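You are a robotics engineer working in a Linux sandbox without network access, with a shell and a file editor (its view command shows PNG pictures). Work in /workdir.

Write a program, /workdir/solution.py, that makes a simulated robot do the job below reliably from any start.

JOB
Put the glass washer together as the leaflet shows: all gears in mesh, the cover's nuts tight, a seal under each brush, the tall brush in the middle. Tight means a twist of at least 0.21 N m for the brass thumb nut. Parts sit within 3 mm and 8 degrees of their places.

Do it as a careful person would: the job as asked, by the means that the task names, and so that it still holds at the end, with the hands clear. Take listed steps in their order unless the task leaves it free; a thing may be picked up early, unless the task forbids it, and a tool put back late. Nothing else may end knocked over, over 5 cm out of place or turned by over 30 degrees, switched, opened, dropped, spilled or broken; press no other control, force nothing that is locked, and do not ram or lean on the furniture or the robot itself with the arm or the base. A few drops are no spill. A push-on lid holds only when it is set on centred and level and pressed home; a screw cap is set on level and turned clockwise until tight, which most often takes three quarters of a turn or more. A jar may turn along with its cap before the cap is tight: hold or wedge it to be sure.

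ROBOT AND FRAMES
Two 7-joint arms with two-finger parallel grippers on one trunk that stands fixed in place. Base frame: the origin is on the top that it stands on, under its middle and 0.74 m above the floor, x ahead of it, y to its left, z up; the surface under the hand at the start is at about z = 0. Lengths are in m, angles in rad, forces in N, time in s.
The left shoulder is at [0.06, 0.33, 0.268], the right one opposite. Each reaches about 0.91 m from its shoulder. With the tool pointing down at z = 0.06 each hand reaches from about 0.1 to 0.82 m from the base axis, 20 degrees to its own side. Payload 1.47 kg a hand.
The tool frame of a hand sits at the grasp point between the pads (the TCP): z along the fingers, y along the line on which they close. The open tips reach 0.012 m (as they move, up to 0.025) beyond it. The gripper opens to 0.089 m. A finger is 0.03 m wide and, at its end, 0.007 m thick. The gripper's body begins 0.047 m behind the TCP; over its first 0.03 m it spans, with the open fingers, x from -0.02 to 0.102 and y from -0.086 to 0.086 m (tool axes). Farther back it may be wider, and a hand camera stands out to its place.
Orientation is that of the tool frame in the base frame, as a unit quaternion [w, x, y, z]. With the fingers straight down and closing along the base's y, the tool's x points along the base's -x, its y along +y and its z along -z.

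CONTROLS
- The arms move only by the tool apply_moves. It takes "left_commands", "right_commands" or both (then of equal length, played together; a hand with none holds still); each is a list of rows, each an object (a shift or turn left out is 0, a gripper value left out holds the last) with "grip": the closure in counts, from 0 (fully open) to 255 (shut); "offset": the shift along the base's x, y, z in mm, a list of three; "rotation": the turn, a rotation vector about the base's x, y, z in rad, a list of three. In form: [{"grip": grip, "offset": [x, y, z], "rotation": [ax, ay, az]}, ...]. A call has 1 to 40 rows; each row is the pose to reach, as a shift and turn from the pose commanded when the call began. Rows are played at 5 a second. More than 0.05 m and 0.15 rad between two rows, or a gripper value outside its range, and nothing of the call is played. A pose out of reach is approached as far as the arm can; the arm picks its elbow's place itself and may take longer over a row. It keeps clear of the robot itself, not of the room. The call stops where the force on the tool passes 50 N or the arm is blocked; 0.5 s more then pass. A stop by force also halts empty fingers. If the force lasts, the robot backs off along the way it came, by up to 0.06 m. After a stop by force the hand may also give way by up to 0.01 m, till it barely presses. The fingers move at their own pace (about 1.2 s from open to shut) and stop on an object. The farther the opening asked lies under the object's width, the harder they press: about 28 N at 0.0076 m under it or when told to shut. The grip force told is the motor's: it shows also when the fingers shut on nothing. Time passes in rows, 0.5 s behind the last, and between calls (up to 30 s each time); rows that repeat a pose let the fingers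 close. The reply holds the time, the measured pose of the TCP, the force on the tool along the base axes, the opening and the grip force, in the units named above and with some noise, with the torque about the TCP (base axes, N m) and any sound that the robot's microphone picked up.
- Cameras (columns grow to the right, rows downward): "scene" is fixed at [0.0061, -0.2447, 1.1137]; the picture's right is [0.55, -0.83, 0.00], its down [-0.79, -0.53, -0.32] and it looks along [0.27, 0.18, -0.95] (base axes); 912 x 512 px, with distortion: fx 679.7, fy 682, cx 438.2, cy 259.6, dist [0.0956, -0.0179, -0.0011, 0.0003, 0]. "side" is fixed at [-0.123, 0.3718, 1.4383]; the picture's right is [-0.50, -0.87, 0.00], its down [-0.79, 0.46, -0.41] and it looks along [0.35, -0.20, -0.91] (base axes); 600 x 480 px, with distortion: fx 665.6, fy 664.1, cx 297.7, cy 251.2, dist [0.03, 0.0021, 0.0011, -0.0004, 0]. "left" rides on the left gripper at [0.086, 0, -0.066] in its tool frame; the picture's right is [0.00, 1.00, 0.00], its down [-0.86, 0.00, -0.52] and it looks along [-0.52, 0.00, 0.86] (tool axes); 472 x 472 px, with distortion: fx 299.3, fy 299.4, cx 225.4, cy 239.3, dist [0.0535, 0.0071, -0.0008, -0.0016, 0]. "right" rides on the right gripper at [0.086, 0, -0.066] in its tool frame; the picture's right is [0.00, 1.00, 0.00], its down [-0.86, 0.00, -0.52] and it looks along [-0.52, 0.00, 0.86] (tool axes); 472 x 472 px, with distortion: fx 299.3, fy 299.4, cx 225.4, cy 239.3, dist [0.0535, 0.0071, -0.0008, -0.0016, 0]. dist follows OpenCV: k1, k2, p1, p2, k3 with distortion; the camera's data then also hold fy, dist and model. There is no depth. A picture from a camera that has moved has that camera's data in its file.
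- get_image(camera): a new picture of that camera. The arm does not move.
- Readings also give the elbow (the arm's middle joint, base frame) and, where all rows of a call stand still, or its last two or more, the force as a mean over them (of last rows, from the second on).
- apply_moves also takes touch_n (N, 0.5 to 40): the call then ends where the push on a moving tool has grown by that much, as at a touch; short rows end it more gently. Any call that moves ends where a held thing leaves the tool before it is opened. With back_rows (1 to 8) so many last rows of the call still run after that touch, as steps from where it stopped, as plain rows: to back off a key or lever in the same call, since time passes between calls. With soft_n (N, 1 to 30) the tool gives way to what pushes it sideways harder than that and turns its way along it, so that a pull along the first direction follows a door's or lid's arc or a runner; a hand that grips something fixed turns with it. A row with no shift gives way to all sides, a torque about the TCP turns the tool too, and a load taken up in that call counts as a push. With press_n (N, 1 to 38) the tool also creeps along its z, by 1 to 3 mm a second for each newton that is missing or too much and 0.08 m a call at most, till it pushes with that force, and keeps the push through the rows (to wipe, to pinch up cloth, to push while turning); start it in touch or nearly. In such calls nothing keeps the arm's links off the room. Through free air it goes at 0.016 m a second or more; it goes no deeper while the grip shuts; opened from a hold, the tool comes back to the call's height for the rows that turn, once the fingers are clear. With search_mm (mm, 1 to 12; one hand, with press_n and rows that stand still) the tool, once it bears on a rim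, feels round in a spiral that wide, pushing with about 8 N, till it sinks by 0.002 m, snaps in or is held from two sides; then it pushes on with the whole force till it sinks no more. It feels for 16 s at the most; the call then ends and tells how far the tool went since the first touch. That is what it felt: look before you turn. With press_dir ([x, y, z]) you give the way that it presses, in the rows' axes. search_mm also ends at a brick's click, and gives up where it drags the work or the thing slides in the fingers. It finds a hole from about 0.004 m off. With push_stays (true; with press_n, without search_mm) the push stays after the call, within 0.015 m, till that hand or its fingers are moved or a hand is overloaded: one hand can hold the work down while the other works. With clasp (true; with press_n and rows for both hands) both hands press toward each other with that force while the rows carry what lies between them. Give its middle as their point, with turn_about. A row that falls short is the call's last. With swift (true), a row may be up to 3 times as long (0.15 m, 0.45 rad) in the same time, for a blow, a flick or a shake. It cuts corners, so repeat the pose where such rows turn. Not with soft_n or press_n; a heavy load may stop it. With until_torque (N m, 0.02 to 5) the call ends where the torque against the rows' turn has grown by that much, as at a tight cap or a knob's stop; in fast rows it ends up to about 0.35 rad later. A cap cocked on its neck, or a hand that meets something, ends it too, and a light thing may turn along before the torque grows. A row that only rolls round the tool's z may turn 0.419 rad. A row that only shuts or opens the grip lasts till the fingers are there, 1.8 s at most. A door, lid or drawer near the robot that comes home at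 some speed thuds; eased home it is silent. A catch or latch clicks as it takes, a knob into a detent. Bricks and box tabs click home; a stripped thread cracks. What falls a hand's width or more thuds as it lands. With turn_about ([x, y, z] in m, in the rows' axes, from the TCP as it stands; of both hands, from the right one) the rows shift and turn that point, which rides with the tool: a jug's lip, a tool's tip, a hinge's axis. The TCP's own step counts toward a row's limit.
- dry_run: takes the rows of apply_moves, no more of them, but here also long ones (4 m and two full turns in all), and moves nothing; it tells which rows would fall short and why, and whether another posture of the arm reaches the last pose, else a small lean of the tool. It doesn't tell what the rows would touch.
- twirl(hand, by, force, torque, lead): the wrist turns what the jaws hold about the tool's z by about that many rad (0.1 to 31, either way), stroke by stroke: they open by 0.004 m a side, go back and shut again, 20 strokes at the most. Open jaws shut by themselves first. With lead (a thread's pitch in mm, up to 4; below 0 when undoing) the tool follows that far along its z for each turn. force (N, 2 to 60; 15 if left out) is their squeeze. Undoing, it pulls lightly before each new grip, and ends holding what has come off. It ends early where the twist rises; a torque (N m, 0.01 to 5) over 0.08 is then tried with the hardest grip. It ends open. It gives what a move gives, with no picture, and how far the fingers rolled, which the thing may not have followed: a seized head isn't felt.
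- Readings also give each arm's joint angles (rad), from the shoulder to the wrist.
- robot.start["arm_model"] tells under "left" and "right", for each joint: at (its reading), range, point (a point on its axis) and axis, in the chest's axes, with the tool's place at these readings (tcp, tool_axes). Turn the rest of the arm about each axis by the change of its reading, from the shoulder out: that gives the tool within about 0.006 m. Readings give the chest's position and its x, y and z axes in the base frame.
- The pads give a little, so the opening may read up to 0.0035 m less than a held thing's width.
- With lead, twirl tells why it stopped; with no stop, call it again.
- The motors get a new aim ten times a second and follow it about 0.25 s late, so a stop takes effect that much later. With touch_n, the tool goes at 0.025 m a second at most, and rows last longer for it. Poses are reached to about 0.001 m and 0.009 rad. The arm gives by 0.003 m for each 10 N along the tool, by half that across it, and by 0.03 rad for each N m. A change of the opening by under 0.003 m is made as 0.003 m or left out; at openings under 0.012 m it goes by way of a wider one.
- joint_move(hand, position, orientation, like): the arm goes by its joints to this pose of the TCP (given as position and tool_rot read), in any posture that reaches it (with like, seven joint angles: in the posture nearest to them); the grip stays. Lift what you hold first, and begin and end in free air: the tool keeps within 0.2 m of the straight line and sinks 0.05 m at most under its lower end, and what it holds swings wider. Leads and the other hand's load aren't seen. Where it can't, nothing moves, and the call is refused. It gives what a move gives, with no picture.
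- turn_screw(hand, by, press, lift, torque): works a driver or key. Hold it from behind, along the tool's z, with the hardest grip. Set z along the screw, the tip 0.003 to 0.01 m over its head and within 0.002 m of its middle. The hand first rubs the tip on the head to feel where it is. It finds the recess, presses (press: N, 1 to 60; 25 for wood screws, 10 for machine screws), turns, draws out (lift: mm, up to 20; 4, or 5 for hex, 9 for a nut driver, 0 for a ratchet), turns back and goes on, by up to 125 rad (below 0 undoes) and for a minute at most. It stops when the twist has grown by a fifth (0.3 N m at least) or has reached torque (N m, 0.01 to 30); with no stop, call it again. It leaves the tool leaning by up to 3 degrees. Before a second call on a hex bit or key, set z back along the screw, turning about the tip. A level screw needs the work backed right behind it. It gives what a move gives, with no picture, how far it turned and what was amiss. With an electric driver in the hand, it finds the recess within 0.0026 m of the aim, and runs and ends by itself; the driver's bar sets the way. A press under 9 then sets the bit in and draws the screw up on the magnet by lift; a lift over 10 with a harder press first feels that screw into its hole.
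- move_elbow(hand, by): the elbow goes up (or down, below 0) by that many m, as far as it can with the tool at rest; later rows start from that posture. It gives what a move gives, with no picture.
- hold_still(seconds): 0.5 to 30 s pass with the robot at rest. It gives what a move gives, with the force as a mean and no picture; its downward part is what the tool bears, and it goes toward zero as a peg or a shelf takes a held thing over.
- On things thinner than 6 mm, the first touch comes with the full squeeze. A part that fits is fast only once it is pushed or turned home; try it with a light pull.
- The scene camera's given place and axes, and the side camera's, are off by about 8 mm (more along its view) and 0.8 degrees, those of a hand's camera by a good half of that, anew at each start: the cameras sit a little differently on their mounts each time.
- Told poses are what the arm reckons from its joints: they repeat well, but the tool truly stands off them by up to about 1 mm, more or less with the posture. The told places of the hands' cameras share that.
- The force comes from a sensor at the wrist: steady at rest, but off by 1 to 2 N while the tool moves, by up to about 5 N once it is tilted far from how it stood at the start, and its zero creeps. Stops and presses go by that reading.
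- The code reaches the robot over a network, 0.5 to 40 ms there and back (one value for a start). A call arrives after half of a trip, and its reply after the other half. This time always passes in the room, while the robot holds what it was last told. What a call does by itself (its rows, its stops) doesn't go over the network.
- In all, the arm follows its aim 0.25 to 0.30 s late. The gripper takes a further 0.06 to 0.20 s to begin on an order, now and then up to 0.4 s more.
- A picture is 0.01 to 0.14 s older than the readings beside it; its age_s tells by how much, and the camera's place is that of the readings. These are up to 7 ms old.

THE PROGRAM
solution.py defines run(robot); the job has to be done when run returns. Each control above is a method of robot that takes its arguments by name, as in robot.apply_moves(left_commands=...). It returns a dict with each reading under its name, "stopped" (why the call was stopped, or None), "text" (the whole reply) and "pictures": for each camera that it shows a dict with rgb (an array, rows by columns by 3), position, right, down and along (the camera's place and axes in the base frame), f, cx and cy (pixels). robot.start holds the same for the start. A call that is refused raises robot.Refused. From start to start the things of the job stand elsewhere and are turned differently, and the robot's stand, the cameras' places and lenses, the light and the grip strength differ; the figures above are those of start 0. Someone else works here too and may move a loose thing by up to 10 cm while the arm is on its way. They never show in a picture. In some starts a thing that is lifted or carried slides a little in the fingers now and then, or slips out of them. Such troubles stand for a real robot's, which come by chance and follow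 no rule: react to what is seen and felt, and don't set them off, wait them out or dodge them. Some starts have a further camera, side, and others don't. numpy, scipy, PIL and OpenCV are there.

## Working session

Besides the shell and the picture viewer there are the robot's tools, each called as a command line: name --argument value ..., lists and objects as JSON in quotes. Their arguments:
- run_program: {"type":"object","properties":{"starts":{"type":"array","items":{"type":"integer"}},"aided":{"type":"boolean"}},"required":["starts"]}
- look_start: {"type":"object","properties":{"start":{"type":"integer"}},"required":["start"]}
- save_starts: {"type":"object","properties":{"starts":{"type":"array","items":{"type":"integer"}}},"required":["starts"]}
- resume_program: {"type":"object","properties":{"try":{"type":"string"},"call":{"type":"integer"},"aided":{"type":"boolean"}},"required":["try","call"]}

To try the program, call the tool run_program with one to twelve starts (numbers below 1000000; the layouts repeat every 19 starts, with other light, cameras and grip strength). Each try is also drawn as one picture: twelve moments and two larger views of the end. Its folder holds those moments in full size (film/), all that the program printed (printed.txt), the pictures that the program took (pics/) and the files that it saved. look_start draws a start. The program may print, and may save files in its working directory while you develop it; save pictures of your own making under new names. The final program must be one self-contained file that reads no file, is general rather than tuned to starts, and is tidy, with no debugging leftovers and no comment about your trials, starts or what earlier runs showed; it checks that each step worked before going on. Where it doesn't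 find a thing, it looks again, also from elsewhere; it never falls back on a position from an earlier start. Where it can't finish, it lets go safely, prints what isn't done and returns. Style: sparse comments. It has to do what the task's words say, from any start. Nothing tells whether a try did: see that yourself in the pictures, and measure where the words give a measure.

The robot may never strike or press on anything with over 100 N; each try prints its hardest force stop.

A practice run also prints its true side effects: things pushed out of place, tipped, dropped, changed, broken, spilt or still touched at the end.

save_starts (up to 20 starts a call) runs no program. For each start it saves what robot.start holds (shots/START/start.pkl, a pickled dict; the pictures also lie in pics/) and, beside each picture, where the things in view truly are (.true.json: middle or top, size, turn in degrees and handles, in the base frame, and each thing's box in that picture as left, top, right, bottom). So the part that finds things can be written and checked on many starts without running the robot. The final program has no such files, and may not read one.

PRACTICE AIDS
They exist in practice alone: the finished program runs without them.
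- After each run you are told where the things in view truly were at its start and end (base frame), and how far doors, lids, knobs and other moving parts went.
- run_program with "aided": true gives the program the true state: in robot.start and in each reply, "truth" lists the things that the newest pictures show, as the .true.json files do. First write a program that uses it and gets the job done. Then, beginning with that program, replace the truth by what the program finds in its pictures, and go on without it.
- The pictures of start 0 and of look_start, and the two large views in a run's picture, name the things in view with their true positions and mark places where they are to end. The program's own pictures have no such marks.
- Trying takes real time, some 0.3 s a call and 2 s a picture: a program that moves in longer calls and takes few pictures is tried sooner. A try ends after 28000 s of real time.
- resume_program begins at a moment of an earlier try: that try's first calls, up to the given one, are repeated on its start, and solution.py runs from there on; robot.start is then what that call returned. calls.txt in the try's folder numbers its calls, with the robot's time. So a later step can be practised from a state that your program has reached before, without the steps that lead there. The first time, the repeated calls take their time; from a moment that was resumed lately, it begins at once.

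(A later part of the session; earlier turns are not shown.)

look_start --start 6

```text
time: 0.0
left_position: [0.3059, 0.2451, 0.3453]
left_tool_rot: [0.0, -0.001, 1.0, 0.0]
left_contact_force: [0.0, 0.0, 0.0]
left_ft_torque: [0.0, 0.0, 0.0]
left_finger_gap: 0.0888
left_grip_force: 0.0
left_joint angles: [1.424, -1.016, -0.581, 2.286, -0.496, 1.765, -2.152]
left_elbow: [0.0551, 0.5579, 0.46]
right_position: [0.4483, -0.1141, 0.2658]
right_tool_rot: [0.0, 0.0, 1.0, 0.0]
right_contact_force: [0.0, 0.0, 0.0]
right_ft_torque: [0.0, 0.0, 0.0]
right_finger_gap: 0.0888
right_grip_force: 0.1
right_joint angles: [0.634, -0.108, -0.12, 2.049, -0.014, 1.199, -2.623]
right_elbow: [0.0801, -0.3229, 0.565]
chest position: [-0.0, 0.0, 0.2681]
chest axes: [[1.0, 0.0, 0.0], [0.0, 1.0, 0.0], [0.0, 0.0, 1.0]]
head pan, tilt: [0.234, 1.059]
pictures: runs/002_start6/pics/000_scene.png, runs/002_start6/pics/000_right.png, runs/002_start6/pics/000_left.png, runs/002_start6/pics/000_side.png
```

View /workdir/runs/002_start6/pics/000_scene.png

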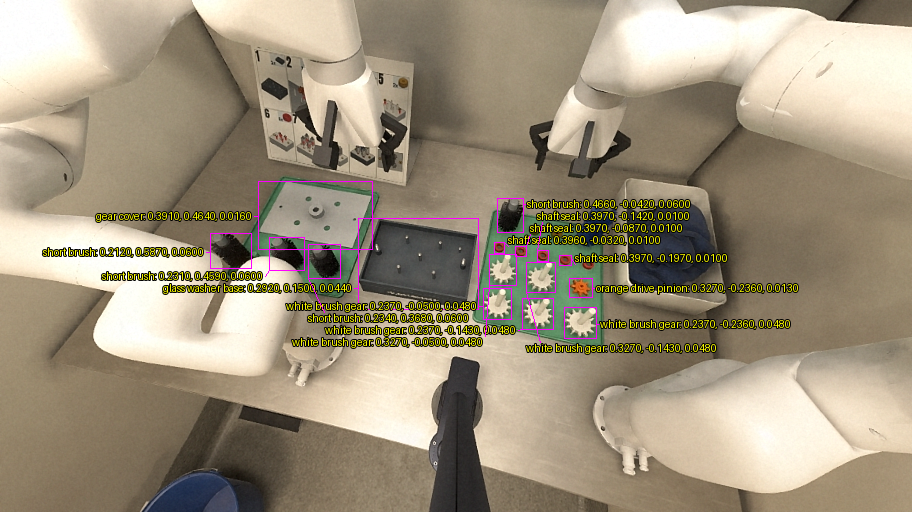

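```bash
cd /workdir; python3 -c "
import pickle,cv2,numpy as np
for cam in ('left','right'):
    ims=[]
    for i in range(19):
        d=pickle.load(open(f'shots/{i}/start.pkl','rb'))
        p=d['pictures'][cam]
        print(i,p['f'],p['fy'],p['cx'],p['cy'],p['dist'],d[cam+'_joint angles'],d['chest position'])
        im=p['rgb'][::-1,::-1,::-1].copy()
        im=cv2.resize(im,(400,400),interpolation=cv2.INTER_AREA)
        cv2.putText(im,str(i),(10,30),0,1,(0,255,255),2)
        ims.append(im)
    ims.append(ims[0]*0)
    cv2.imwrite(f'/tmp/{cam}.png',np.vstack([np.hstack(ims[i*5:i*5+5]) for i in range(4)]))
"
```

```text
0 299.3 299.4 225.4 239.3 [ 0.0535  0.0071 -0.0008 -0.0016  0.    ] [0.559, -0.328, 0.037, 2.087, 0.012, 1.381, -2.55] [-0.0001, 0.0001, 0.268]
1 299.3 299.4 225.4 239.3 [ 0.0535  0.0071 -0.0008 -0.0016  0.    ] [0.841, -0.264, -0.176, 2.115, -0.049, 1.286, -2.456] [-0.0, 0.0, 0.2679]
2 299.3 299.4 225.4 239.3 [ 0.0535  0.0071 -0.0008 -0.0016  0.    ] [0.201, 0.051, 0.283, 1.943, -0.016, 1.15, -2.651] [-0.0001, 0.0, 0.268]
3 299.3 299.4 225.4 239.3 [ 0.0535  0.0071 -0.0008 -0.0016  0.    ] [0.955, -0.792, -0.202, 2.337, -0.14, 1.585, -2.328] [-0.0001, -0.0002, 0.2682]
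4 299.3 299.4 225.4 239.3 [ 0.0535  0.0071 -0.0008 -0.0016  0.    ] [0.696, -0.017, 0.099, 1.871, 0.002, 1.288, -2.347] [0.0001, -0.0, 0.2681]
5 299.3 299.4 225.4 239.3 [ 0.0535  0.0071 -0.0008 -0.0016  0.    ] [0.812, -0.162, 0.105, 1.93, 0.017, 1.372, -2.232] [-0.0001, 0.0001, 0.2681]
6 299.3 299.4 225.4 239.3 [ 0.0535  0.0071 -0.0008 -0.0016  0.    ] [1.424, -1.016, -0.581, 2.286, -0.496, 1.765, -2.152] [-0.0, 0.0, 0.2681]
7 299.3 299.4 225.4 239.3 [ 0.0535  0.0071 -0.0008 -0.0016  0.    ] [0.693, -0.414, 0.079, 2.135, 0.031, 1.421, -2.382] [-0.0001, -0.0001, 0.268]
8 299.3 299.4 225.4 239.3 [ 0.0535  0.0071 -0.0008 -0.0016  0.    ] [0.735, -0.459, 0.019, 2.089, 0.009, 1.513, -2.389] [0.0, 0.0001, 0.2679]
9 299.3 299.4 225.4 239.3 [ 0.0535  0.0071 -0.0008 -0.0016  0.    ] [0.85, -0.66, -0.115, 2.267, -0.072, 1.529, -2.381] [-0.0, 0.0, 0.2679]
10 299.3 299.4 225.4 239.3 [ 0.0535  0.0071 -0.0008 -0.0016  0.    ] [0.782, -0.279, -0.15, 2.286, -0.045, 1.133, -2.484] [-0.0001, 0.0, 0.2682]
11 299.3 299.4 225.4 239.3 [ 0.0535  0.0071 -0.0008 -0.0016  0.    ] [0.478, -0.079, 0.049, 1.995, 0.003, 1.225, -2.615] [-0.0, 0.0001, 0.268]
12 299.3 299.4 225.4 239.3 [ 0.0535  0.0071 -0.0008 -0.0016  0.    ] [0.949, -0.684, -0.363, 2.276, -0.227, 1.518, -2.466] [0.0001, 0.0001, 0.2681]
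13 299.3 299.4 225.4 239.3 [ 0.0535  0.0071 -0.0008 -0.0016  0.    ] [1.309, -0.735, -0.766, 2.231, -0.483, 1.499, -2.414] [0.0, -0.0001, 0.268]
14 299.3 299.4 225.4 239.3 [ 0.0535  0.0071 -0.0008 -0.0016  0.    ] [1.386, -0.815, -0.838, 2.307, -0.578, 1.471, -2.342] [0.0, -0.0001, 0.268]
15 299.3 299.4 225.4 239.3 [ 0.0535  0.0071 -0.0008 -0.0016  0.    ] [0.693, -0.201, -0.014, 2.103, -0.003, 1.239, -2.461] [0.0, 0.0, 0.2679]
16 299.3 299.4 225.4 239.3 [ 0.0535  0.0071 -0.0008 -0.0016  0.    ] [0.759, -0.251, 0.101, 2.039, 0.024, 1.354, -2.29] [-0.0, -0.0001, 0.268]
17 299.3 299.4 225.4 239.3 [ 0.0535  0.0071 -0.0008 -0.0016  0.    ] [0.457, 0.065, 0.166, 1.923, -0.012, 1.154, -2.515] [-0.0, -0.0, 0.268]
18 299.3 299.4 225.4 239.3 [ 0.0535  0.0071 -0.0008 -0.0016  0.    ] [0.956, -0.503, -0.339, 2.192, -0.162, 1.429, -2.461] [0.0, -0.0002, 0.268]
0 299.3 299.4 225.4 239.3 [ 0.0535  0.0071 -0.0008 -0.0016  0.    ] [1.257, -0.511, -1.005, 2.164, -0.443, 1.297, -2.7] [-0.0001, 0.0001, 0.268]
1 299.3 299.4 225.4 239.3 [ 0.0535  0.0071 -0.0008 -0.0016  0.    ] [1.255, -0.812, -0.721, 2.255, -0.501, 1.557, -2.426] [-0.0, 0.0, 0.2679]
2 299.3 299.4 225.4 239.3 [ 0.0535  0.0071 -0.0008 -0.0016  0.    ] [1.304, -0.719, -0.805, 2.311, -0.503, 1.4, -2.409] [-0.0001, 0.0, 0.268]
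3 299.3 299.4 225.4 239.3 [ 0.0535  0.0071 -0.0008 -0.0016  0.    ] [1.443, -0.408, -0.887, 2.145, -0.326, 1.279, -2.445] [-0.0001, -0.0002, 0.2682]
4 299.3 299.4 225.4 239.3 [ 0.0535  0.0071 -0.0008 -0.0016  0.    ] [-0.988, -0.517, 0.723, 2.292, 0.349, 1.271, 2.7] [0.0001, -0.0, 0.2681]
5 299.3 299.4 225.4 239.3 [ 0.0535  0.0071 -0.0008 -0.0016  0.    ] [-1.133, -0.342, 0.681, 2.143, 0.223, 1.276, 2.594] [-0.0001, 0.0001, 0.2681]
6 299.3 299.4 225.4 239.3 [ 0.0535  0.0071 -0.0008 -0.0016  0.    ] [0.634, -0.108, -0.12, 2.049, -0.014, 1.199, -2.623] [-0.0, 0.0, 0.2681]
7 299.3 299.4 225.4 239.3 [ 0.0535  0.0071 -0.0008 -0.0016  0.    ] [1.824, -0.632, -1.567, 1.944, -0.667, 1.272, -2.656] [-0.0001, -0.0001, 0.268]
8 299.3 299.4 225.4 239.3 [ 0.0535  0.0071 -0.0008 -0.0016  0.    ] [1.052, -0.614, -0.422, 2.232, -0.239, 1.482, -2.419] [0.0, 0.0001, 0.2679]
9 299.3 299.4 225.4 239.3 [ 0.0535  0.0071 -0.0008 -0.0016  0.    ] [0.679, -0.367, 0.113, 2.112, 0.04, 1.395, -2.367] [-0.0, 0.0, 0.2679]
10 299.3 299.4 225.4 239.3 [ 0.0535  0.0071 -0.0008 -0.0016  0.    ] [1.147, -0.421, -0.674, 2.21, -0.269, 1.278, -2.545] [-0.0001, 0.0, 0.2682]
11 299.3 299.4 225.4 239.3 [ 0.0535  0.0071 -0.0008 -0.0016  0.    ] [1.26, -0.606, -1.1, 2.133, -0.546, 1.349, -2.763] [-0.0, 0.0001, 0.268]
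12 299.3 299.4 225.4 239.3 [ 0.0535  0.0071 -0.0008 -0.0016  0.    ] [1.435, -0.44, -0.859, 2.093, -0.337, 1.36, -2.442] [0.0001, 0.0001, 0.2681]
13 299.3 299.4 225.4 239.3 [ 0.0535  0.0071 -0.0008 -0.0016  0.    ] [0.766, -0.234, -0.112, 2.244, -0.03, 1.129, -2.471] [0.0, -0.0001, 0.268]
14 299.3 299.4 225.4 239.3 [ 0.0535  0.0071 -0.0008 -0.0016  0.    ] [0.707, -0.412, 0.07, 2.194, 0.028, 1.358, -2.377] [0.0, -0.0001, 0.268]
15 299.3 299.4 225.4 239.3 [ 0.0535  0.0071 -0.0008 -0.0016  0.    ] [1.286, -0.75, -0.742, 2.225, -0.48, 1.525, -2.424] [0.0, 0.0, 0.2679]
16 299.3 299.4 225.4 239.3 [ 0.0535  0.0071 -0.0008 -0.0016  0.    ] [1.019, -0.932, -0.396, 2.307, -0.318, 1.717, -2.416] [-0.0, -0.0001, 0.268]
17 299.3 299.4 225.4 239.3 [ 0.0535  0.0071 -0.0008 -0.0016  0.    ] [1.244, -0.857, -0.721, 2.29, -0.527, 1.567, -2.417] [-0.0, -0.0, 0.268]
18 299.3 299.4 225.4 239.3 [ 0.0535  0.0071 -0.0008 -0.0016  0.    ] [0.787, -0.503, -0.031, 2.157, -0.016, 1.487, -2.381] [0.0, -0.0002, 0.268]
```

View /tmp/left.png

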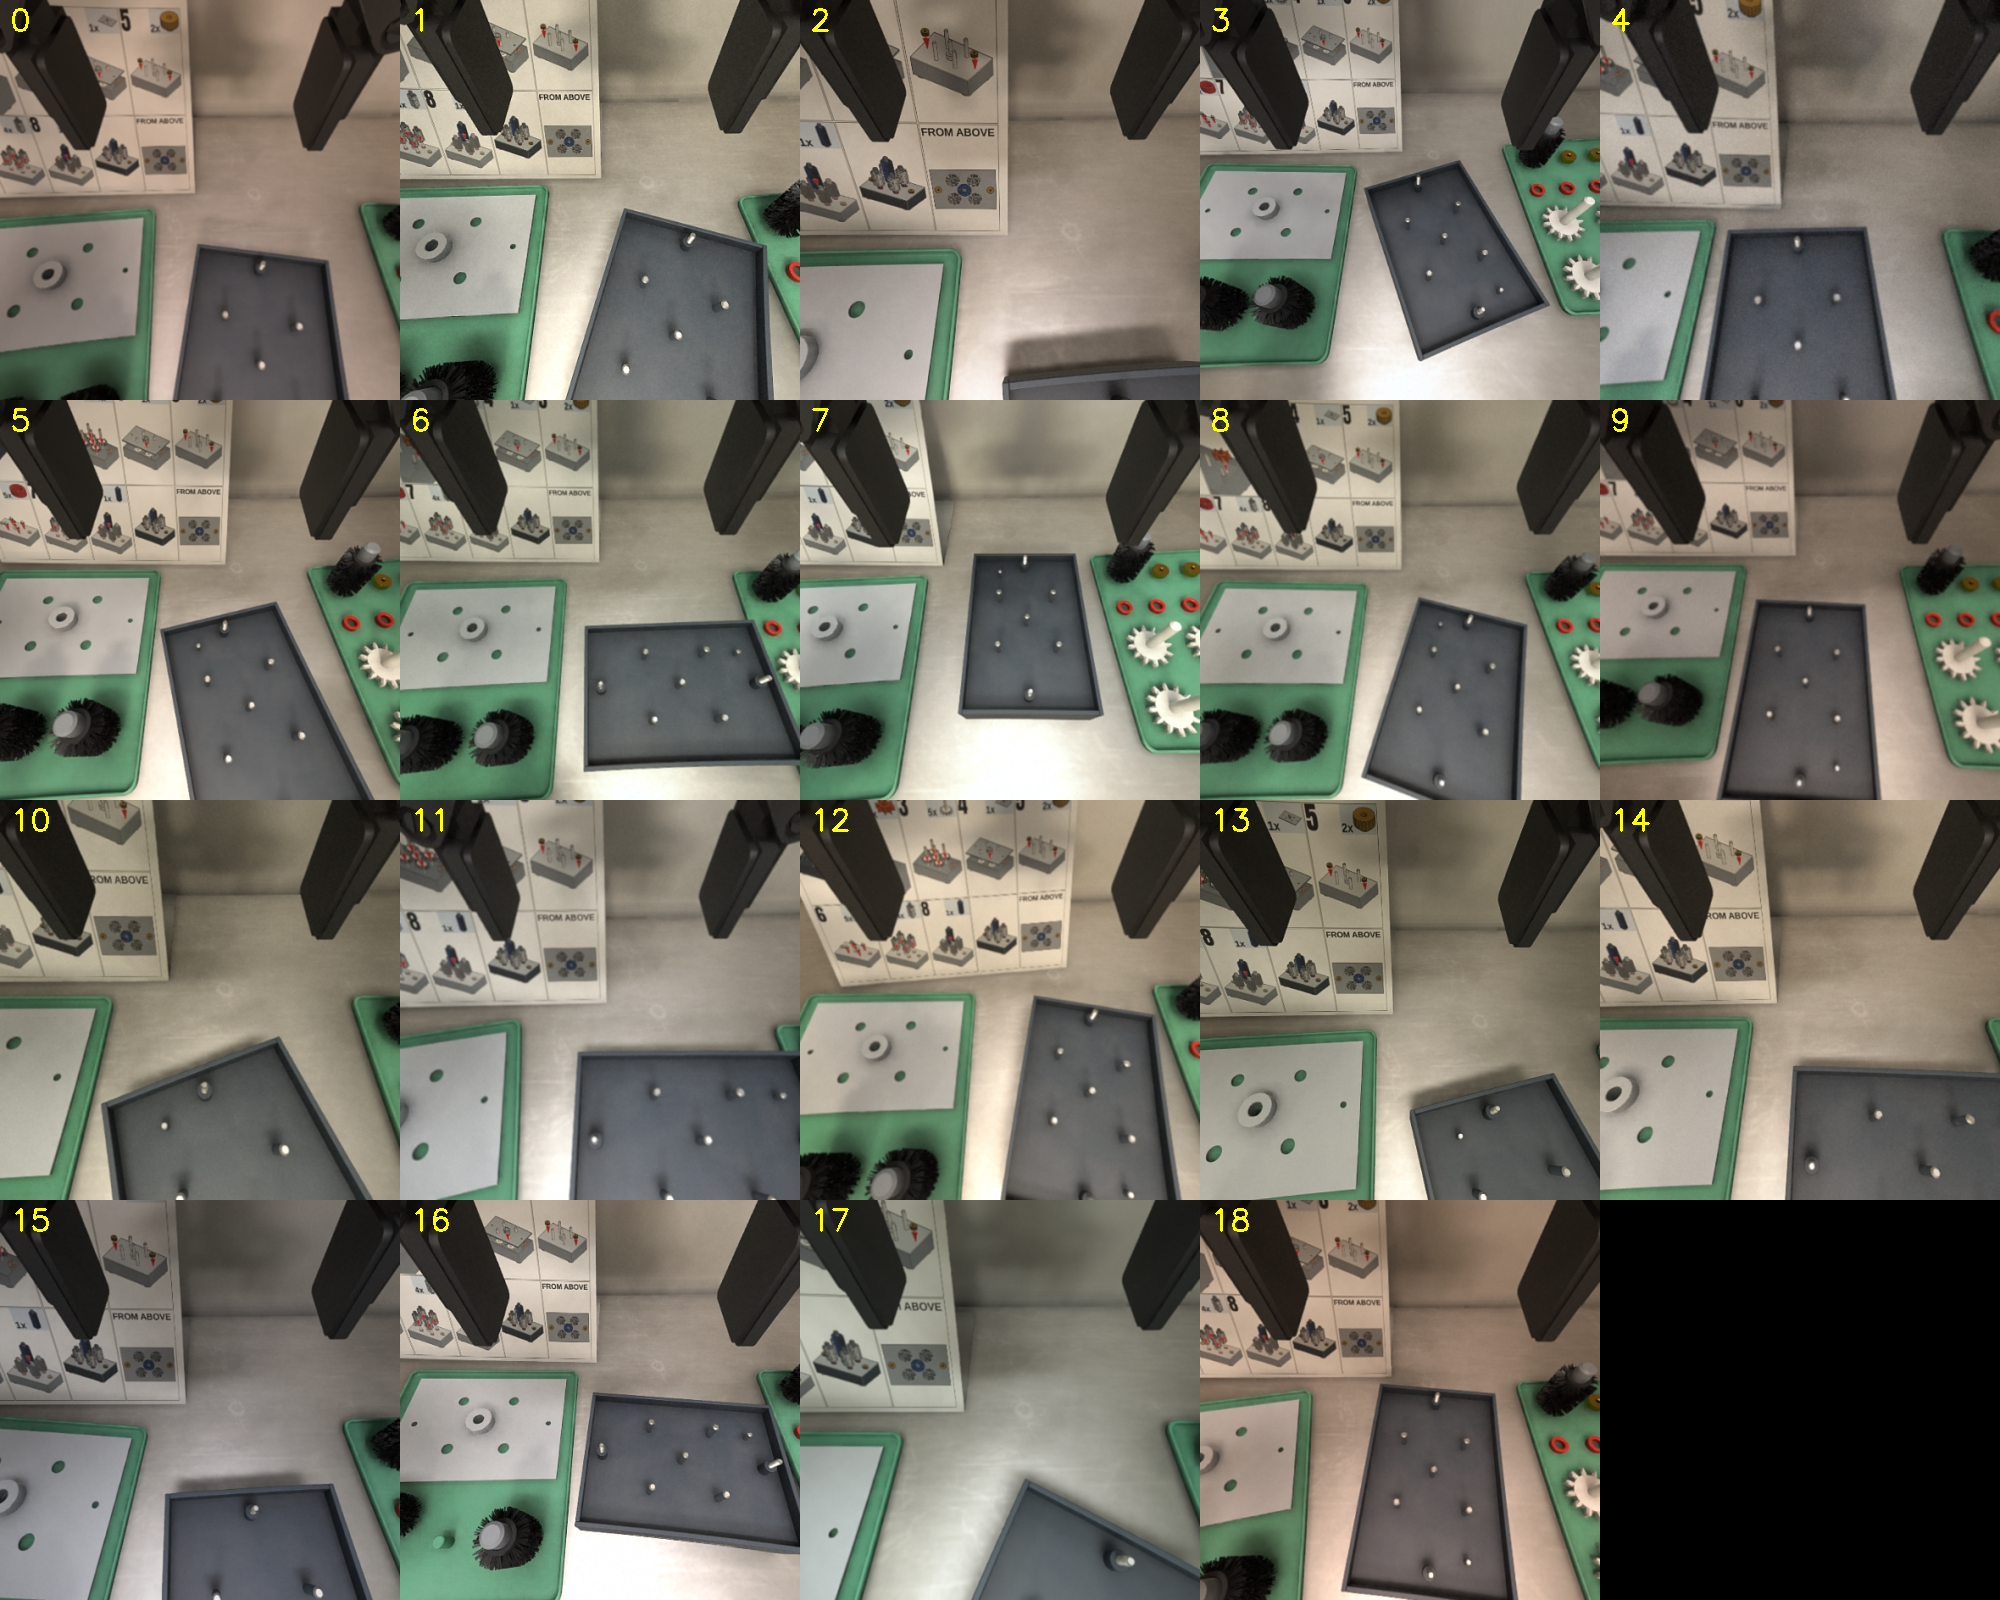

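```bash
mkdir -p /workdir/dev; cd /workdir; cat > dev/lib0.py <<'EOF'
import numpy as np, cv2, pickle, json
from scipy.spatial.transform import Rotation as Rot

def quat_R(q): return Rot.from_quat([q[1],q[2],q[3],q[0]]).as_matrix()
DOWN=np.array([[-1.,0,0],[0,1,0],[0,0,-1]])
def Rz(a): return Rot.from_rotvec([0,0,a]).as_matrix()
def Ry(a): return Rot.from_rotvec([0,a,0]).as_matrix()
def ori(yaw,pitch=0): return Rz(np.radians(yaw))@Ry(np.radians(pitch))@DOWN

class Arm:
    def __init__(s,robot,name):
        s.r=robot; s.n=name; s.upd(robot.start); s.cp=s.p.copy(); s.cR=s.R.copy()
    def upd(s,r):
        s.last=r; s.p=np.array(r[s.n+'_position']); s.R=quat_R(r[s.n+'_tool_rot']); s.gap=r[s.n+'_finger_gap']; s.F=np.array(r[s.n+'_contact_force']); s.q=r[s.n+'_joint angles']
    def go(s,p=None,R=None,grip=None,step=0.04,hold=1,**kw):
        p=s.cp if p is None else np.array(p,float); R=s.cR if R is None else R
        d=p-s.cp; w=Rot.from_matrix(R@s.cR.T).as_rotvec()
        n=max(1,int(np.ceil(max(np.linalg.norm(d)/step,np.linalg.norm(w)/0.14))))
        rows=[dict(offset=(d*1000*min(k,n)/n).tolist(),rotation=(w*min(k,n)/n).tolist()) for k in range(1,n+1+hold)]
        if grip is not None:
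            for x in rows: x['grip']=grip
        r=s.r.apply_moves(**{s.n+'_commands':rows},**kw); s.upd(r)
        s.cp=p; s.cR=R
        err=np.linalg.norm(s.p-p)
        print(s.n,'t',r['time'],'go',np.round(p,4),'at',s.p,'rot err %.4f'%Rot.from_matrix(R@s.R.T).magnitude(),'gap',s.gap,'F',s.F,'q',s.q,r['stopped'],list(r['pictures']))
        if r['stopped'] or err>0.005:
            print(r['text']); s.cp=s.p.copy(); s.cR=s.R.copy()
        return r
    def look(s):
        r=s.r.get_image(camera=s.n); return r
EOF
cat dev/lib0.py > solution.py; cat >> solution.py <<'EOF'
def run(robot):
    L=Arm(robot,'left'); R=Arm(robot,'right')
    print([k for k in dir(robot) if not k.startswith('_')])
    r=L.go([0.36,0.33,0.33],ori(0,-60)); print(r['text']); print({k:v for k,v in r.items() if k not in('text','pictures')})
    r=L.look(); print(r['text']); print(r.keys())
    L.go([0.46,0.42,0.33],ori(0,-60)); L.look()
    L.go([0.46,0.26,0.33],ori(0,-60)); L.look()
    L.go([0.46,0.26,0.24],ori(0,-55)); L.look()
    L.go([0.46,0.42,0.24],ori(0,-55)); L.look()
    L.go([0.40,0.338,0.2],ori(0,0)); L.look()
    L.go([0.40,0.338,0.07],ori(0,0)); L.look()
    L.go([0.40,0.338,0.2],ori(0,0))
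    L.go([0.26,0.233,0.16],ori(0,0)); L.look()
    L.go([0.30,0.33,0.25],ori(0,0))
    for p,y in [([0.47,-0.29,0.22],0),([0.47,-0.29,0.06],0),([0.41,-0.29,0.06],0),([0.41,-0.29,0.2],0),([0.335,-0.383,0.2],0),([0.335,-0.383,0.07],0),([0.335,-0.383,0.15],0),([0.35,-0.197,0.15],0),([0.35,-0.197,0.11],0),([0.41,-0.197,0.14],0),([0.33,-0.1,0.2],0),([0.32,0.054,0.2],0),([0.32,0.054,0.12],0),([0.24,0.054,0.12],0),([0.40,0.054,0.12],0),([0.38,0.054,0.12],70),([0.2,0.054,0.12],70)]:
        R.go(p,ori(y,0)); r=R.look()
        for t in r.get('truth',[]): print('   ',t)
    robot.get_image(camera='scene')
EOF
```

```text
(no output)
```

run_program --starts '[0]' --aided true

```text
start 0: the program ran to its end; ended at 44 s after 53 calls; force stops 0; side effects: none; picture: runs/003_start0/film.png
truly, at the start (base frame, m): glass washer base middle [0.28, 0.054, 0.044], turned 173.0 degrees; gear cover middle [0.386, 0.338, 0.016], turned -85.0 degrees; orange drive pinion middle [0.319, -0.383, 0.013], turned -92.0 degrees; white brush gear middle [0.234, -0.194, 0.048], turned -92.0 degrees; shaft seal middle [0.394, -0.182, 0.01], turned -92.0 degrees; short brush middle [0.219, 0.416, 0.06], turned -85.0 degrees; white brush gear middle [0.232, -0.287, 0.048], turned -92.0 degrees; shaft seal middle [0.393, -0.237, 0.01], turned -92.0 degrees; short brush middle [0.227, 0.324, 0.06], turned -85.0 degrees; white brush gear middle [0.229, -0.38, 0.048], turned -92.0 degrees; shaft seal middle [0.392, -0.292, 0.01], turned -92.0 degrees; short brush middle [0.235, 0.233, 0.06], turned -85.0 degrees; white brush gear middle [0.324, -0.197, 0.048], turned -92.0 degrees; shaft seal middle [0.39, -0.347, 0.01], turned -92.0 degrees; short brush middle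 [0.464, -0.194, 0.06], turned -92.0 degrees; white brush gear middle [0.322, -0.29, 0.048], turned -92.0 degrees
truly, at the end (base frame, m): glass washer base middle [0.28, 0.054, 0.044], turned 173.0 degrees; gear cover middle [0.386, 0.338, 0.016], turned -85.0 degrees; orange drive pinion middle [0.318, -0.383, 0.013], turned -92.0 degrees; white brush gear middle [0.234, -0.195, 0.048], turned -92.0 degrees; shaft seal middle [0.394, -0.182, 0.01], turned -92.0 degrees; short brush middle [0.219, 0.416, 0.06], turned -85.0 degrees; white brush gear middle [0.231, -0.288, 0.048], turned -92.0 degrees; shaft seal middle [0.393, -0.237, 0.01], turned -92.0 degrees; short brush middle [0.227, 0.324, 0.06], turned -85.0 degrees; white brush gear middle [0.228, -0.381, 0.048], turned -92.0 degrees; shaft seal middle [0.391, -0.292, 0.01], turned -92.0 degrees; short brush middle [0.235, 0.233, 0.06], turned -85.0 degrees; white brush gear middle [0.324, -0.197, 0.048], turned -92.0 degrees; shaft seal middle [0.39, -0.347, 0.01], turned -92.0 degrees; short brush middle [0.464, -0.194, 0.06], turned -92.0 degrees; white brush gear middle [0.321, -0.29, 0.048], turned -92.0 degrees
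t [0.1994 0.0535 0.1199] rot err 0.0045 gap 0.0889 F [ 0.3 -0.1  0.1] q [-0.405, 0.452, 1.66, 2.393, -0.595, 0.885, -2.69] None []
    {'name': 'glass washer base', 'centre': [0.28, 0.054, 0.044], 'size': [0.25, 0.174, 0.088], 'yaw': 173.0, 'tilt': 0, 'foot_top_z': [0.0, 0.088]}
    {'name': 'gear cover', 'centre': [0.386, 0.338, 0.016], 'size': [0.25, 0.174, 0.021], 'yaw': -85.0, 'tilt': 0, 'foot_top_z': [0.005, 0.026]}
    {'name': 'orange drive pinion', 'centre': [0.318, -0.383, 0.013], 'size': [0.046, 0.046, 0.016], 'yaw': -92.0, 'tilt': 0, 'foot_top_z': [0.005, 0.021]}
    {'name': 'white brush gear', 'centre': [0.234, -0.195, 0.048], 'size': [0.066, 0.066, 0.085], 'yaw': -92.0, 'tilt': 0, 'foot_top_z': [0.005, 0.09]}
    {'name': 'shaft seal', 'centre': [0.394, -0.182, 0.01], 'size': [0.025, 0.025, 0.01], 'yaw': -92.0, 'tilt': 0, 'foot_top_z': [0.005, 0.015]}
    {'name': 'short brush', 'centre': [0.219, 0.416, 0.06], 'size': [0.052, 0.052, 0.11], 'yaw': -85.0, 'tilt': 0, 'foot_top_z': [0.005, 0.115]}
    {'name': 'white brush gear', 'centre': [0.231, -0.288, 0.048], 'size': [0.066, 0.066, 0.085], 'yaw': -92.0, 'tilt': 0, 'foot_top_z': [0.005, 0.09]}
    {'name': 'shaft seal', 'centre': [0.393, -0.237, 0.01], 'size': [0.025, 0.025, 0.01], 'yaw': -92.0, 'tilt': 0, 'foot_top_z': [0.005, 0.015]}
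    {'name': 'short brush', 'centre': [0.227, 0.324, 0.06], 'size': [0.052, 0.052, 0.11], 'yaw': -85.0, 'tilt': 0, 'foot_top_z': [0.005, 0.115]}
    {'name': 'white brush gear', 'centre': [0.228, -0.381, 0.048], 'size': [0.066, 0.066, 0.085], 'yaw': -92.0, 'tilt': 0, 'foot_top_z': [0.005, 0.09]}
    {'name': 'shaft seal', 'centre': [0.391, -0.292, 0.01], 'size': [0.025, 0.025, 0.01], 'yaw': -92.0, 'tilt': 0, 'foot_top_z': [0.005, 0.015]}
    {'name': 'short brush', 'centre': [0.235, 0.233, 0.06], 'size': [0.052, 0.052, 0.11], 'yaw': -85.0, 'tilt': 0, 'foot_top_z': [0.005, 0.115]}
    {'name': 'white brush gear', 'centre': [0.324, -0.197, 0.048], 'size': [0.066, 0.066, 0.085], 'yaw': -92.0, 'tilt': 0, 'foot_top_z': [0.005, 0.09]}
    {'name': 'shaft seal', 'centre': [0.39, -0.347, 0.01], 'size': [0.025, 0.025, 0.01], 'yaw': -92.0, 'tilt': 0, 'foot_top_z': [0.005, 0.015]}
    {'name': 'short brush', 'centre': [0.464, -0.194, 0.06], 'size': [0.052, 0.052, 0.11], 'yaw': -92.0, 'tilt': 0, 'foot_top_z': [0.005, 0.115]}
    {'name': 'white brush gear', 'centre': [0.321, -0.29, 0.048], 'size': [0.066, 0.066, 0.085], 'yaw': -92.0, 'tilt': 0, 'foot_top_z': [0.005, 0.09]}
```

```bash
cd /workdir/runs/003_start0; ls . pics film; grep -v "^    {" printed.txt | cut -c1-1200; grep "^    {" printed.txt | cut -d, -f1 | sort | uniq -c; head -20 calls.txt | cut -c1-300
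```

```text
.:
calls.txt
film
film.png
pics
printed.txt
solution.py

film:
00_0s.png
01_6s.png
02_11s.png
03_11s.png
04_17s.png
05_23s.png
06_29s.png
07_34s.png
08_42s.png
09_42s.png
10_44s.png
11_44s.png

pics:
000_left.json
000_left.png
000_right.json
000_right.png
000_scene.json
000_scene.png
000_side.json
000_side.png
002_left.json
002_left.png
004_left.json
004_left.png
007_left.json
007_left.png
009_left.json
009_left.png
011_left.json
011_left.png
014_left.json
014_left.png
016_left.json
016_left.png
019_left.json
019_left.png
023_right.json
023_right.png
025_right.json
025_right.png
027_right.json
027_right.png
030_right.json
030_right.png
032_right.json
032_right.png
034_right.json
034_right.png
036_right.json
036_right.png
039_right.json
039_right.png
041_right.json
041_right.png
043_right.json
043_right.png
045_right.json
045_right.png
048_right.json
048_right.png
050_right.json
050_right.png
052_right.json
052_right.png
054_right.json
054_right.png
057_right.json
057_right.png
059_right.json
059_right.png
060_scene.json
060_scene.png
['Refused', 'start']
left t 2.4 go [0.36 0.33 0.33] at [0.3598 0.3298 0.3299] rot err 0.0066 gap 0.0889 F [-0.6  0.2  0.2] q [0.239, -1.627, -0.328, 3.143, -0.693, 0.621, -2.724] None []
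time: 2.4
left_position: [0.3598, 0.3298, 0.3299]
left_tool_rot: [0.501, 0.001, 0.866, 0.003]
left_contact_force: [-0.6, 0.2, 0.2]
left_ft_torque: [0.0, -0.05, -0.01]
left_finger_gap: 0.0889
left_grip_force: 0.1
left_joint angles: [0.239, -1.627, -0.328, 3.143, -0.693, 0.621, -2.724]
left_elbow: [-0.223, 0.416, 0.3012]
right_position: [0.4637, -0.3052, 0.2651]
right_tool_rot: [0.0, -0.001, 1.0, 0.0]
right_contact_force: [0.0, 0.0, -0.1]
right_ft_torque: [0.0, 0.0, 0.0]
right_finger_gap: 0.0889
right_grip_force: 0.1
right_joint angles: [1.257, -0.511, -1.005, 2.164, -0.443, 1.297, -2.7]
right_elbow: [0.065, -0.4568, 0.537]
left joints allow a turn about the tool's z of: [0.698, -5.934]
chest position: [-0.0001, 0.0001, 0.268]
chest axes: [[1.0, 0.0, 0.0], [0.0, 1.0, 0.0], [0.0, 0.0, 1.0]]
{'stopped': None, 'time': 2.4, 'left_position': [0.3598, 0.3298, 0.3299], 'left_tool_rot': [0.501, 0.001, 0.866, 0.003], 'left_contact_force': [-0.6, 0.2, 0.2], 'left_ft_torque': [0.0, -0.05, -0.01], 'left_finger_gap': 0.0889, 'left_grip_force': 0.1, 'left_joint angles': [0.239, -1.627, -0.328, 3.143, -0.693, 0.621, -2.724], 'left_elbow': [-0.223, 0.416, 0.3012], 'right_position': [0.4637, -0.3052, 0.2651], 'right_tool_rot': [0.0, -0.001, 1.0, 0.0], 'right_contact_force': [0.0, 0.0, -0.1], 'right_ft_torque': [0.0, 0.0, 0.0], 'right_finger_gap': 0.0889, 'right_grip_force': 0.1, 'right_joint angles': [1.257, -0.511, -1.005, 2.164, -0.443, 1.297, -2.7], 'right_elbow': [0.065, -0.4568, 0.537], "left joints allow a turn about the tool's z of": [0.698, -5.934], 'chest position': [-0.0001, 0.0001, 0.268], 'chest axes': [[1.0, 0.0, 0.0], [0.0, 1.0, 0.0], [0.0, 0.0, 1.0]], 'truth': [{'name': 'glass washer base', 'centre': [0.28, 0.054, 0.044], 'size': [0.25, 0.174, 0.088], 'yaw': 173.0, 'tilt': 0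, 'foot_top_z': [0.0, 0.088]}, {'name': 'gear cover', 'centre': [0.386, 0.338, 0.016], 'size': [0.25, 0.174, 0.021], 'yaw': -85.0, 'tilt': 0, 'foot_top_z': [0.005, 0.026]}, {'name': 'orange drive pi
taken
dict_keys(['stopped', 'text', 'taken', 'truth', 'pictures'])
left t 4.0 go [0.46 0.42 0.33] at [0.4598 0.4204 0.3296] rot err 0.0028 gap 0.0889 F [-0.7 -0.3  0.1] q [0.298, -0.908, -0.78, 2.824, -1.1, 0.11, -2.67] None []
left t 5.6 go [0.46 0.26 0.33] at [0.4602 0.2595 0.3301] rot err 0.0028 gap 0.0889 F [-0.2  0.3  0.5] q [0.11, -0.791, -0.068, 2.84, -1.108, 0.087, -2.046] None []
left t 7.0 go [0.46 0.26 0.24] at [0.4603 0.2596 0.2392] rot err 0.0040 gap 0.0889 F [-0.5  0.2  0.1] q [-0.593, -0.682, 0.529, 2.923, -1.054, -0.365, -1.939] None []
left t 8.7 go [0.46 0.42 0.24] at [0.4599 0.4206 0.2399] rot err 0.0045 gap 0.0889 F [-0.6  0.2  0.1] q [-0.897, -0.347, 0.173, 2.819, -1.323, -0.641, -2.304] None []
left t 10.9 go [0.4   0.338 0.2  ] at [0.4001 0.3384 0.2001] rot err 0.0028 gap 0.0889 F [-0.3  0.   0.4] q [-1.965, -0.429, 1.642, 2.033, -2.665, -1.124, -0.536] None []
left t 12.6 go [0.4   0.338 0.07 ] at [0.4    0.3381 0.0697] rot err 0.0020 gap 0.0889 F [0.1 0.1 0.2] q [-2.262, -0.562, 1.979, 2.211, -2.419, -0.829, -0.757] None []
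left t 14.2 go [0.4   0.338 0.2  ] at [0.4002 0.3377 0.2005] rot err 0.0020 gap 0.0889 F [-0.3  0.4  0.5] q [-1.958, -0.438, 1.63, 2.035, -2.655, -1.127, -0.545] None []
left t 15.5 go [0.26  0.233 0.16 ] at [0.2923 0.2579 0.1691] rot err 0.0060 gap 0.0889 F [-0.4  0.2 -0.1] q [-1.121, -0.553, 1.072, 2.456, -2.581, -1.045, -0.422] None []
time: 15.5
left_position: [0.2923, 0.2579, 0.1691]
left_tool_rot: [0.002, -0.001, 1.0, 0.002]
left_contact_force: [-0.4, 0.2, -0.1]
left_ft_torque: [-0.03, -0.06, 0.01]
left_finger_gap: 0.0889
left_grip_force: 0.1
left_joint angles: [-1.121, -0.553, 1.072, 2.456, -2.581, -1.045, -0.422]
left_elbow: [0.0439, 0.19, 0.53]
left hand out of reach, approached as far as the arm can: row 4 (row 4: the arm would meet the robot's body; short by 0.006 m and 0.0 rad)
right_position: [0.4636, -0.3054, 0.2651]
right_tool_rot: [0.0, 0.0, 1.0, 0.0]
right_contact_force: [0.0, 0.0, -0.1]
right_ft_torque: [-0.01, 0.0, -0.01]
right_finger_gap: 0.0889
right_grip_force: 0.1
right_joint angles: [1.257, -0.511, -1.007, 2.164, -0.443, 1.297, -2.702]
right_elbow: [0.065, -0.4568, 0.537]
left joints allow a turn about the tool's z of: [0.0, -4.189]
chest position: [-0.0001, 0.0001, 0.268]
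chest axes: [[1.0, 0.0, 0.0], [0.0, 1.0, 0.0], [0.0, 0.0, 1.0]]
left t 17.3 go [0.3  0.33 0.25] at [0.3002 0.3303 0.2508] rot err 0.0092 gap 0.0889 F [-0.4  0.1  0.2] q [-0.981, -0.407, 0.721, 2.271, -2.852, -1.203, -0.412] None []
right t 18.4 go [ 0.47 -0.29  0.22] at [ 0.4696 -0.2904  0.2202] rot err 0.0020 gap 0.0889 F [0.1 0.1 0.1] q [1.312, -0.436, -1.094, 2.243, -0.424, 1.147, -2.698] None []
right t 20.0 go [ 0.47 -0.29  0.06] at [ 0.4694 -0.2903  0.0602] rot err 0.0020 gap 0.0889 F [0.3 0.  0. ] q [2.004, -0.34, -1.934, 2.431, -0.538, 0.656, -2.653] None []
right t 21.2 go [ 0.41 -0.29  0.06] at [ 0.4091 -0.2896  0.0601] rot err 0.0020 gap 0.0889 F [-0.1  0.  -0.2] q [1.477, -0.288, -1.428, 2.646, -0.52, 0.6, -2.646] None []
right t 22.8 go [ 0.41 -0.29  0.2 ] at [ 0.4093 -0.2902  0.1998] rot err 0.0028 gap 0.0889 F [ 0.   0.2 -0.2] q [1.134, -0.625, -0.909, 2.464, -0.531, 1.152, -2.58] None []
right t 24.2 go [ 0.335 -0.383  0.2  ] at [ 0.3341 -0.3832  0.2004] rot err 0.0020 gap 0.0889 F [ 0.1 -0.2 -0.2] q [0.799, -0.997, -0.815, 2.644, -0.674, 1.365, -2.704] None []
right t 25.8 go [ 0.335 -0.383  0.07 ] at [ 0.3346 -0.3838  0.0701] rot err 0.0028 gap 0.0889 F [ 0.  -0.2 -0.1] q [0.878, -0.77, -1.22, 2.827, -0.969, 0.916, -2.639] None []
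right t 27.0 go [ 0.335 -0.383  0.15 ] at [ 0.3344 -0.3825  0.1502] rot err 0.0020 gap 0.0889 F [ 0.1  0.3 -0.2] q [0.787, -0.941, -0.929, 2.742, -0.764, 1.208, -2.695] None []
right t 28.9 go [ 0.35  -0.197  0.15 ] at [ 0.3495 -0.1969  0.1497] rot err 0.0028 gap 0.0889 F [-0.2 -0.2 -0.1] q [1.239, -0.576, -0.792, 2.66, -0.492, 0.97, -2.316] None []
right t 29.9 go [ 0.35  -0.197  0.11 ] at [ 0.3499 -0.1973  0.1103] rot err 0.0000 gap 0.0889 F [ 0.   0.1 -0.1] q [1.285, -0.48, -0.894, 2.712, -0.517, 0.815, -2.32] None []
right t 31.1 go [ 0.41  -0.197  0.14 ] at [ 0.4098 -0.1971  0.1406] rot err 0.0020 gap 0.0889 F [ 0.  -0.3 -0.1] q [1.386, -0.353, -1.005, 2.503, -0.391, 0.874, -2.475] None []
right t 32.7 go [ 0.33 -0.1   0.2 ] at [ 0.329  -0.1001  0.2004] rot err 0.0020 gap 0.0889 F [ 0.3  0.2 -0.2] q [1.456, -0.471, -0.688, 2.471, -0.335, 1.07, -2.152] None []
right t 34.4 go [0.32  0.054 0.2  ] at [0.3194 0.0542 0.1999] rot err 0.0020 gap 0.0889 F [ 0.2 -0.2 -0.1] q [1.625, 0.012, -0.649, 2.112, 0.009, 1.019, -2.173] None []
right t 35.8 go [0.32  0.054 0.12 ] at [0.32   0.0537 0.1198] rot err 0.0028 gap 0.0889 F [-0.1  0.1  0. ] q [1.576, 0.155, -0.611, 2.22, 0.124, 0.799, -2.258] None []
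right t 37.2 go [0.24  0.054 0.12 ] at [0.2398 0.0537 0.1201] rot err 0.0020 gap 0.0889 F [ 0.2 -0.1  0.1] q [1.66, 0.009, -0.527, 2.37, 0.005, 0.764, -2.014] None []
right t 39.0 go [0.4   0.054 0.12 ] at [0.3999 0.054  0.1197] rot err 0.0020 gap 0.0889 F [-0.1 -0.2 -0.2] q [1.485, 0.346, -0.682, 2.018, 0.283, 0.873, -2.496] None []
right t 41.7 go [0.38  0.054 0.12 ] at [0.3805 0.0541 0.12  ] rot err 0.0045 gap 0.0889 F [ 0.2 -0.3 -0.1] q [-0.188, 0.534, 1.169, 2.046, -0.604, 0.963, -3.061] None []
right t 43.5 go [0.2   0.054 0.12 ] at [0.1994 0.0535 0.1199] rot err 0.0045 gap 0.0889 F [ 0.3 -0.1  0.1] q [-0.405, 0.452, 1.66, 2.393, -0.595, 0.885, -2.69] None []
     17     {'name': 'gear cover'
     17     {'name': 'glass washer base'
     17     {'name': 'orange drive pinion'
     68     {'name': 'shaft seal'
     68     {'name': 'short brush'
     85     {'name': 'white brush gear'
1 2.4 s apply_moves
2 2.4 s get_image
3 4.0 s apply_moves
4 4.0 s get_image
5 5.6 s apply_moves
6 5.6 s get_image
7 7.0 s apply_moves
8 7.0 s get_image
9 8.7 s apply_moves
10 8.8 s get_image
11 10.9 s apply_moves
12 11.0 s get_image
13 12.6 s apply_moves
14 12.6 s get_image
15 14.2 s apply_moves
16 15.5 s apply_moves
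17 15.6 s get_image
18 17.3 s apply_moves
19 18.4 s apply_moves
20 18.5 s get_image
```

View /workdir/runs/003_start0/film.png

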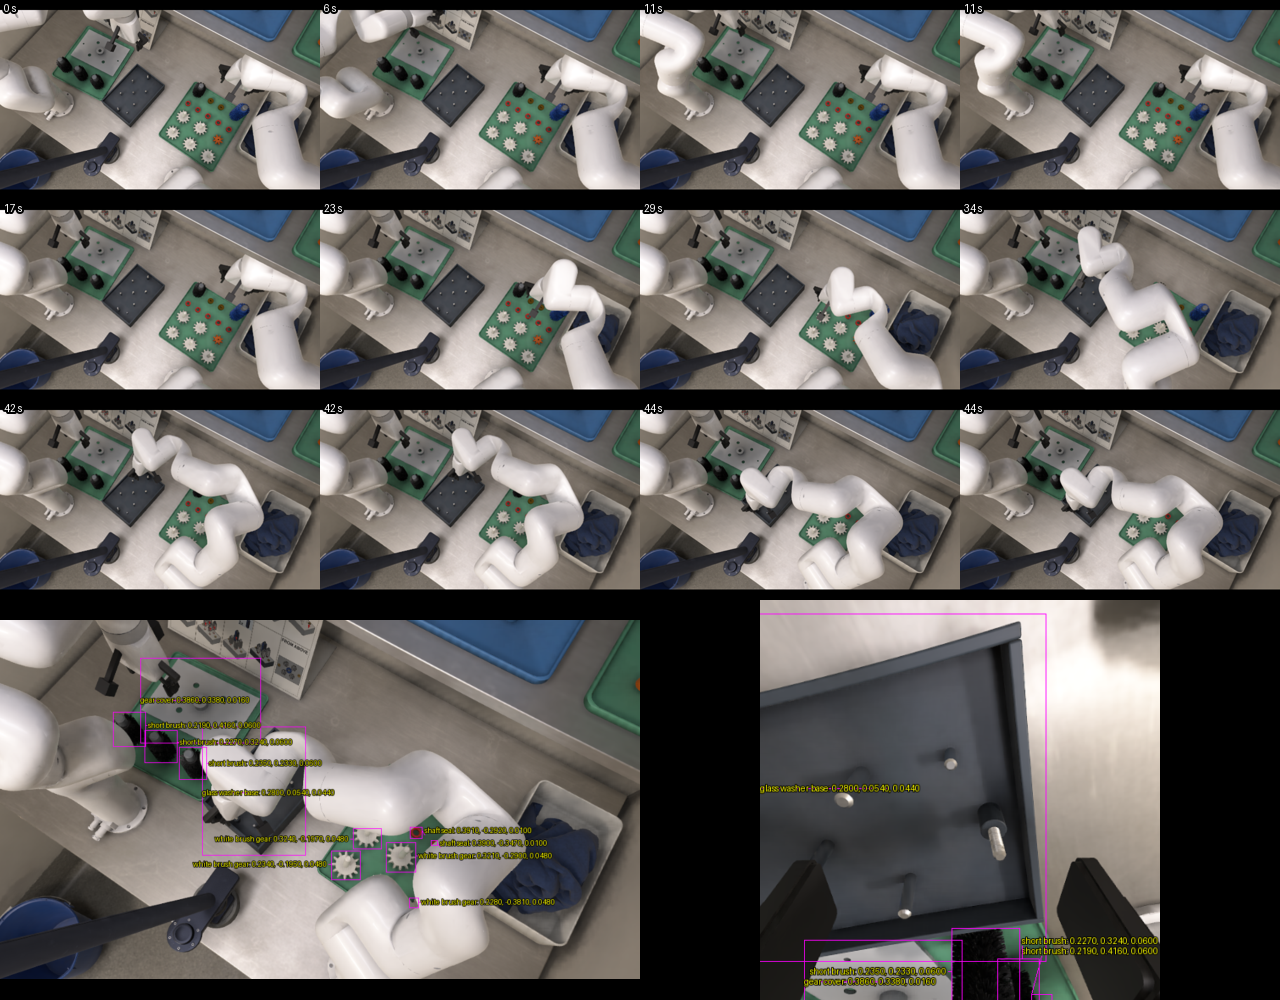

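```bash
cd /workdir; cat > dev/mont.py <<'EOF'
import sys,cv2,numpy as np,glob,os
# usage: mont.py out cols scale files...
out=sys.argv[1]; cols=int(sys.argv[2]); sc=float(sys.argv[3]); fs=sys.argv[4:]
ims=[]
for f in fs:
    im=cv2.imread(f)
    if im.shape[0]==im.shape[1]==472: im=im[::-1,::-1]
    im=cv2.resize(im,None,fx=sc,fy=sc,interpolation=cv2.INTER_CUBIC if sc>1 else cv2.INTER_AREA)
    if ims and im.shape!=ims[0].shape: im=cv2.resize(im,ims[0].shape[1::-1])
    cv2.putText(im,os.path.basename(f)[:-4],(5,18),0,0.6,(0,255,255),2); ims.append(im)
while len(ims)%cols: ims.append(ims[0]*0)
cv2.imwrite(out,np.vstack([np.hstack(ims[i:i+cols]) for i in range(0,len(ims),cols)]))
EOF
P=runs/003_start0/pics; python3 dev/mont.py /tmp/a.png 2 2 $P/00{4,7,9}_left.png $P/011_left.png;  python3 dev/mont.py /tmp/b.png 3 1.4 $P/01{4,6,9}_left.png $P/02{3,5,7}_right.png; python3 dev/mont.py /tmp/c.png 3 1.4 $P/0{34,39,41,43,48,50,52,54,57}_right.png
```

```text
(no output)
```

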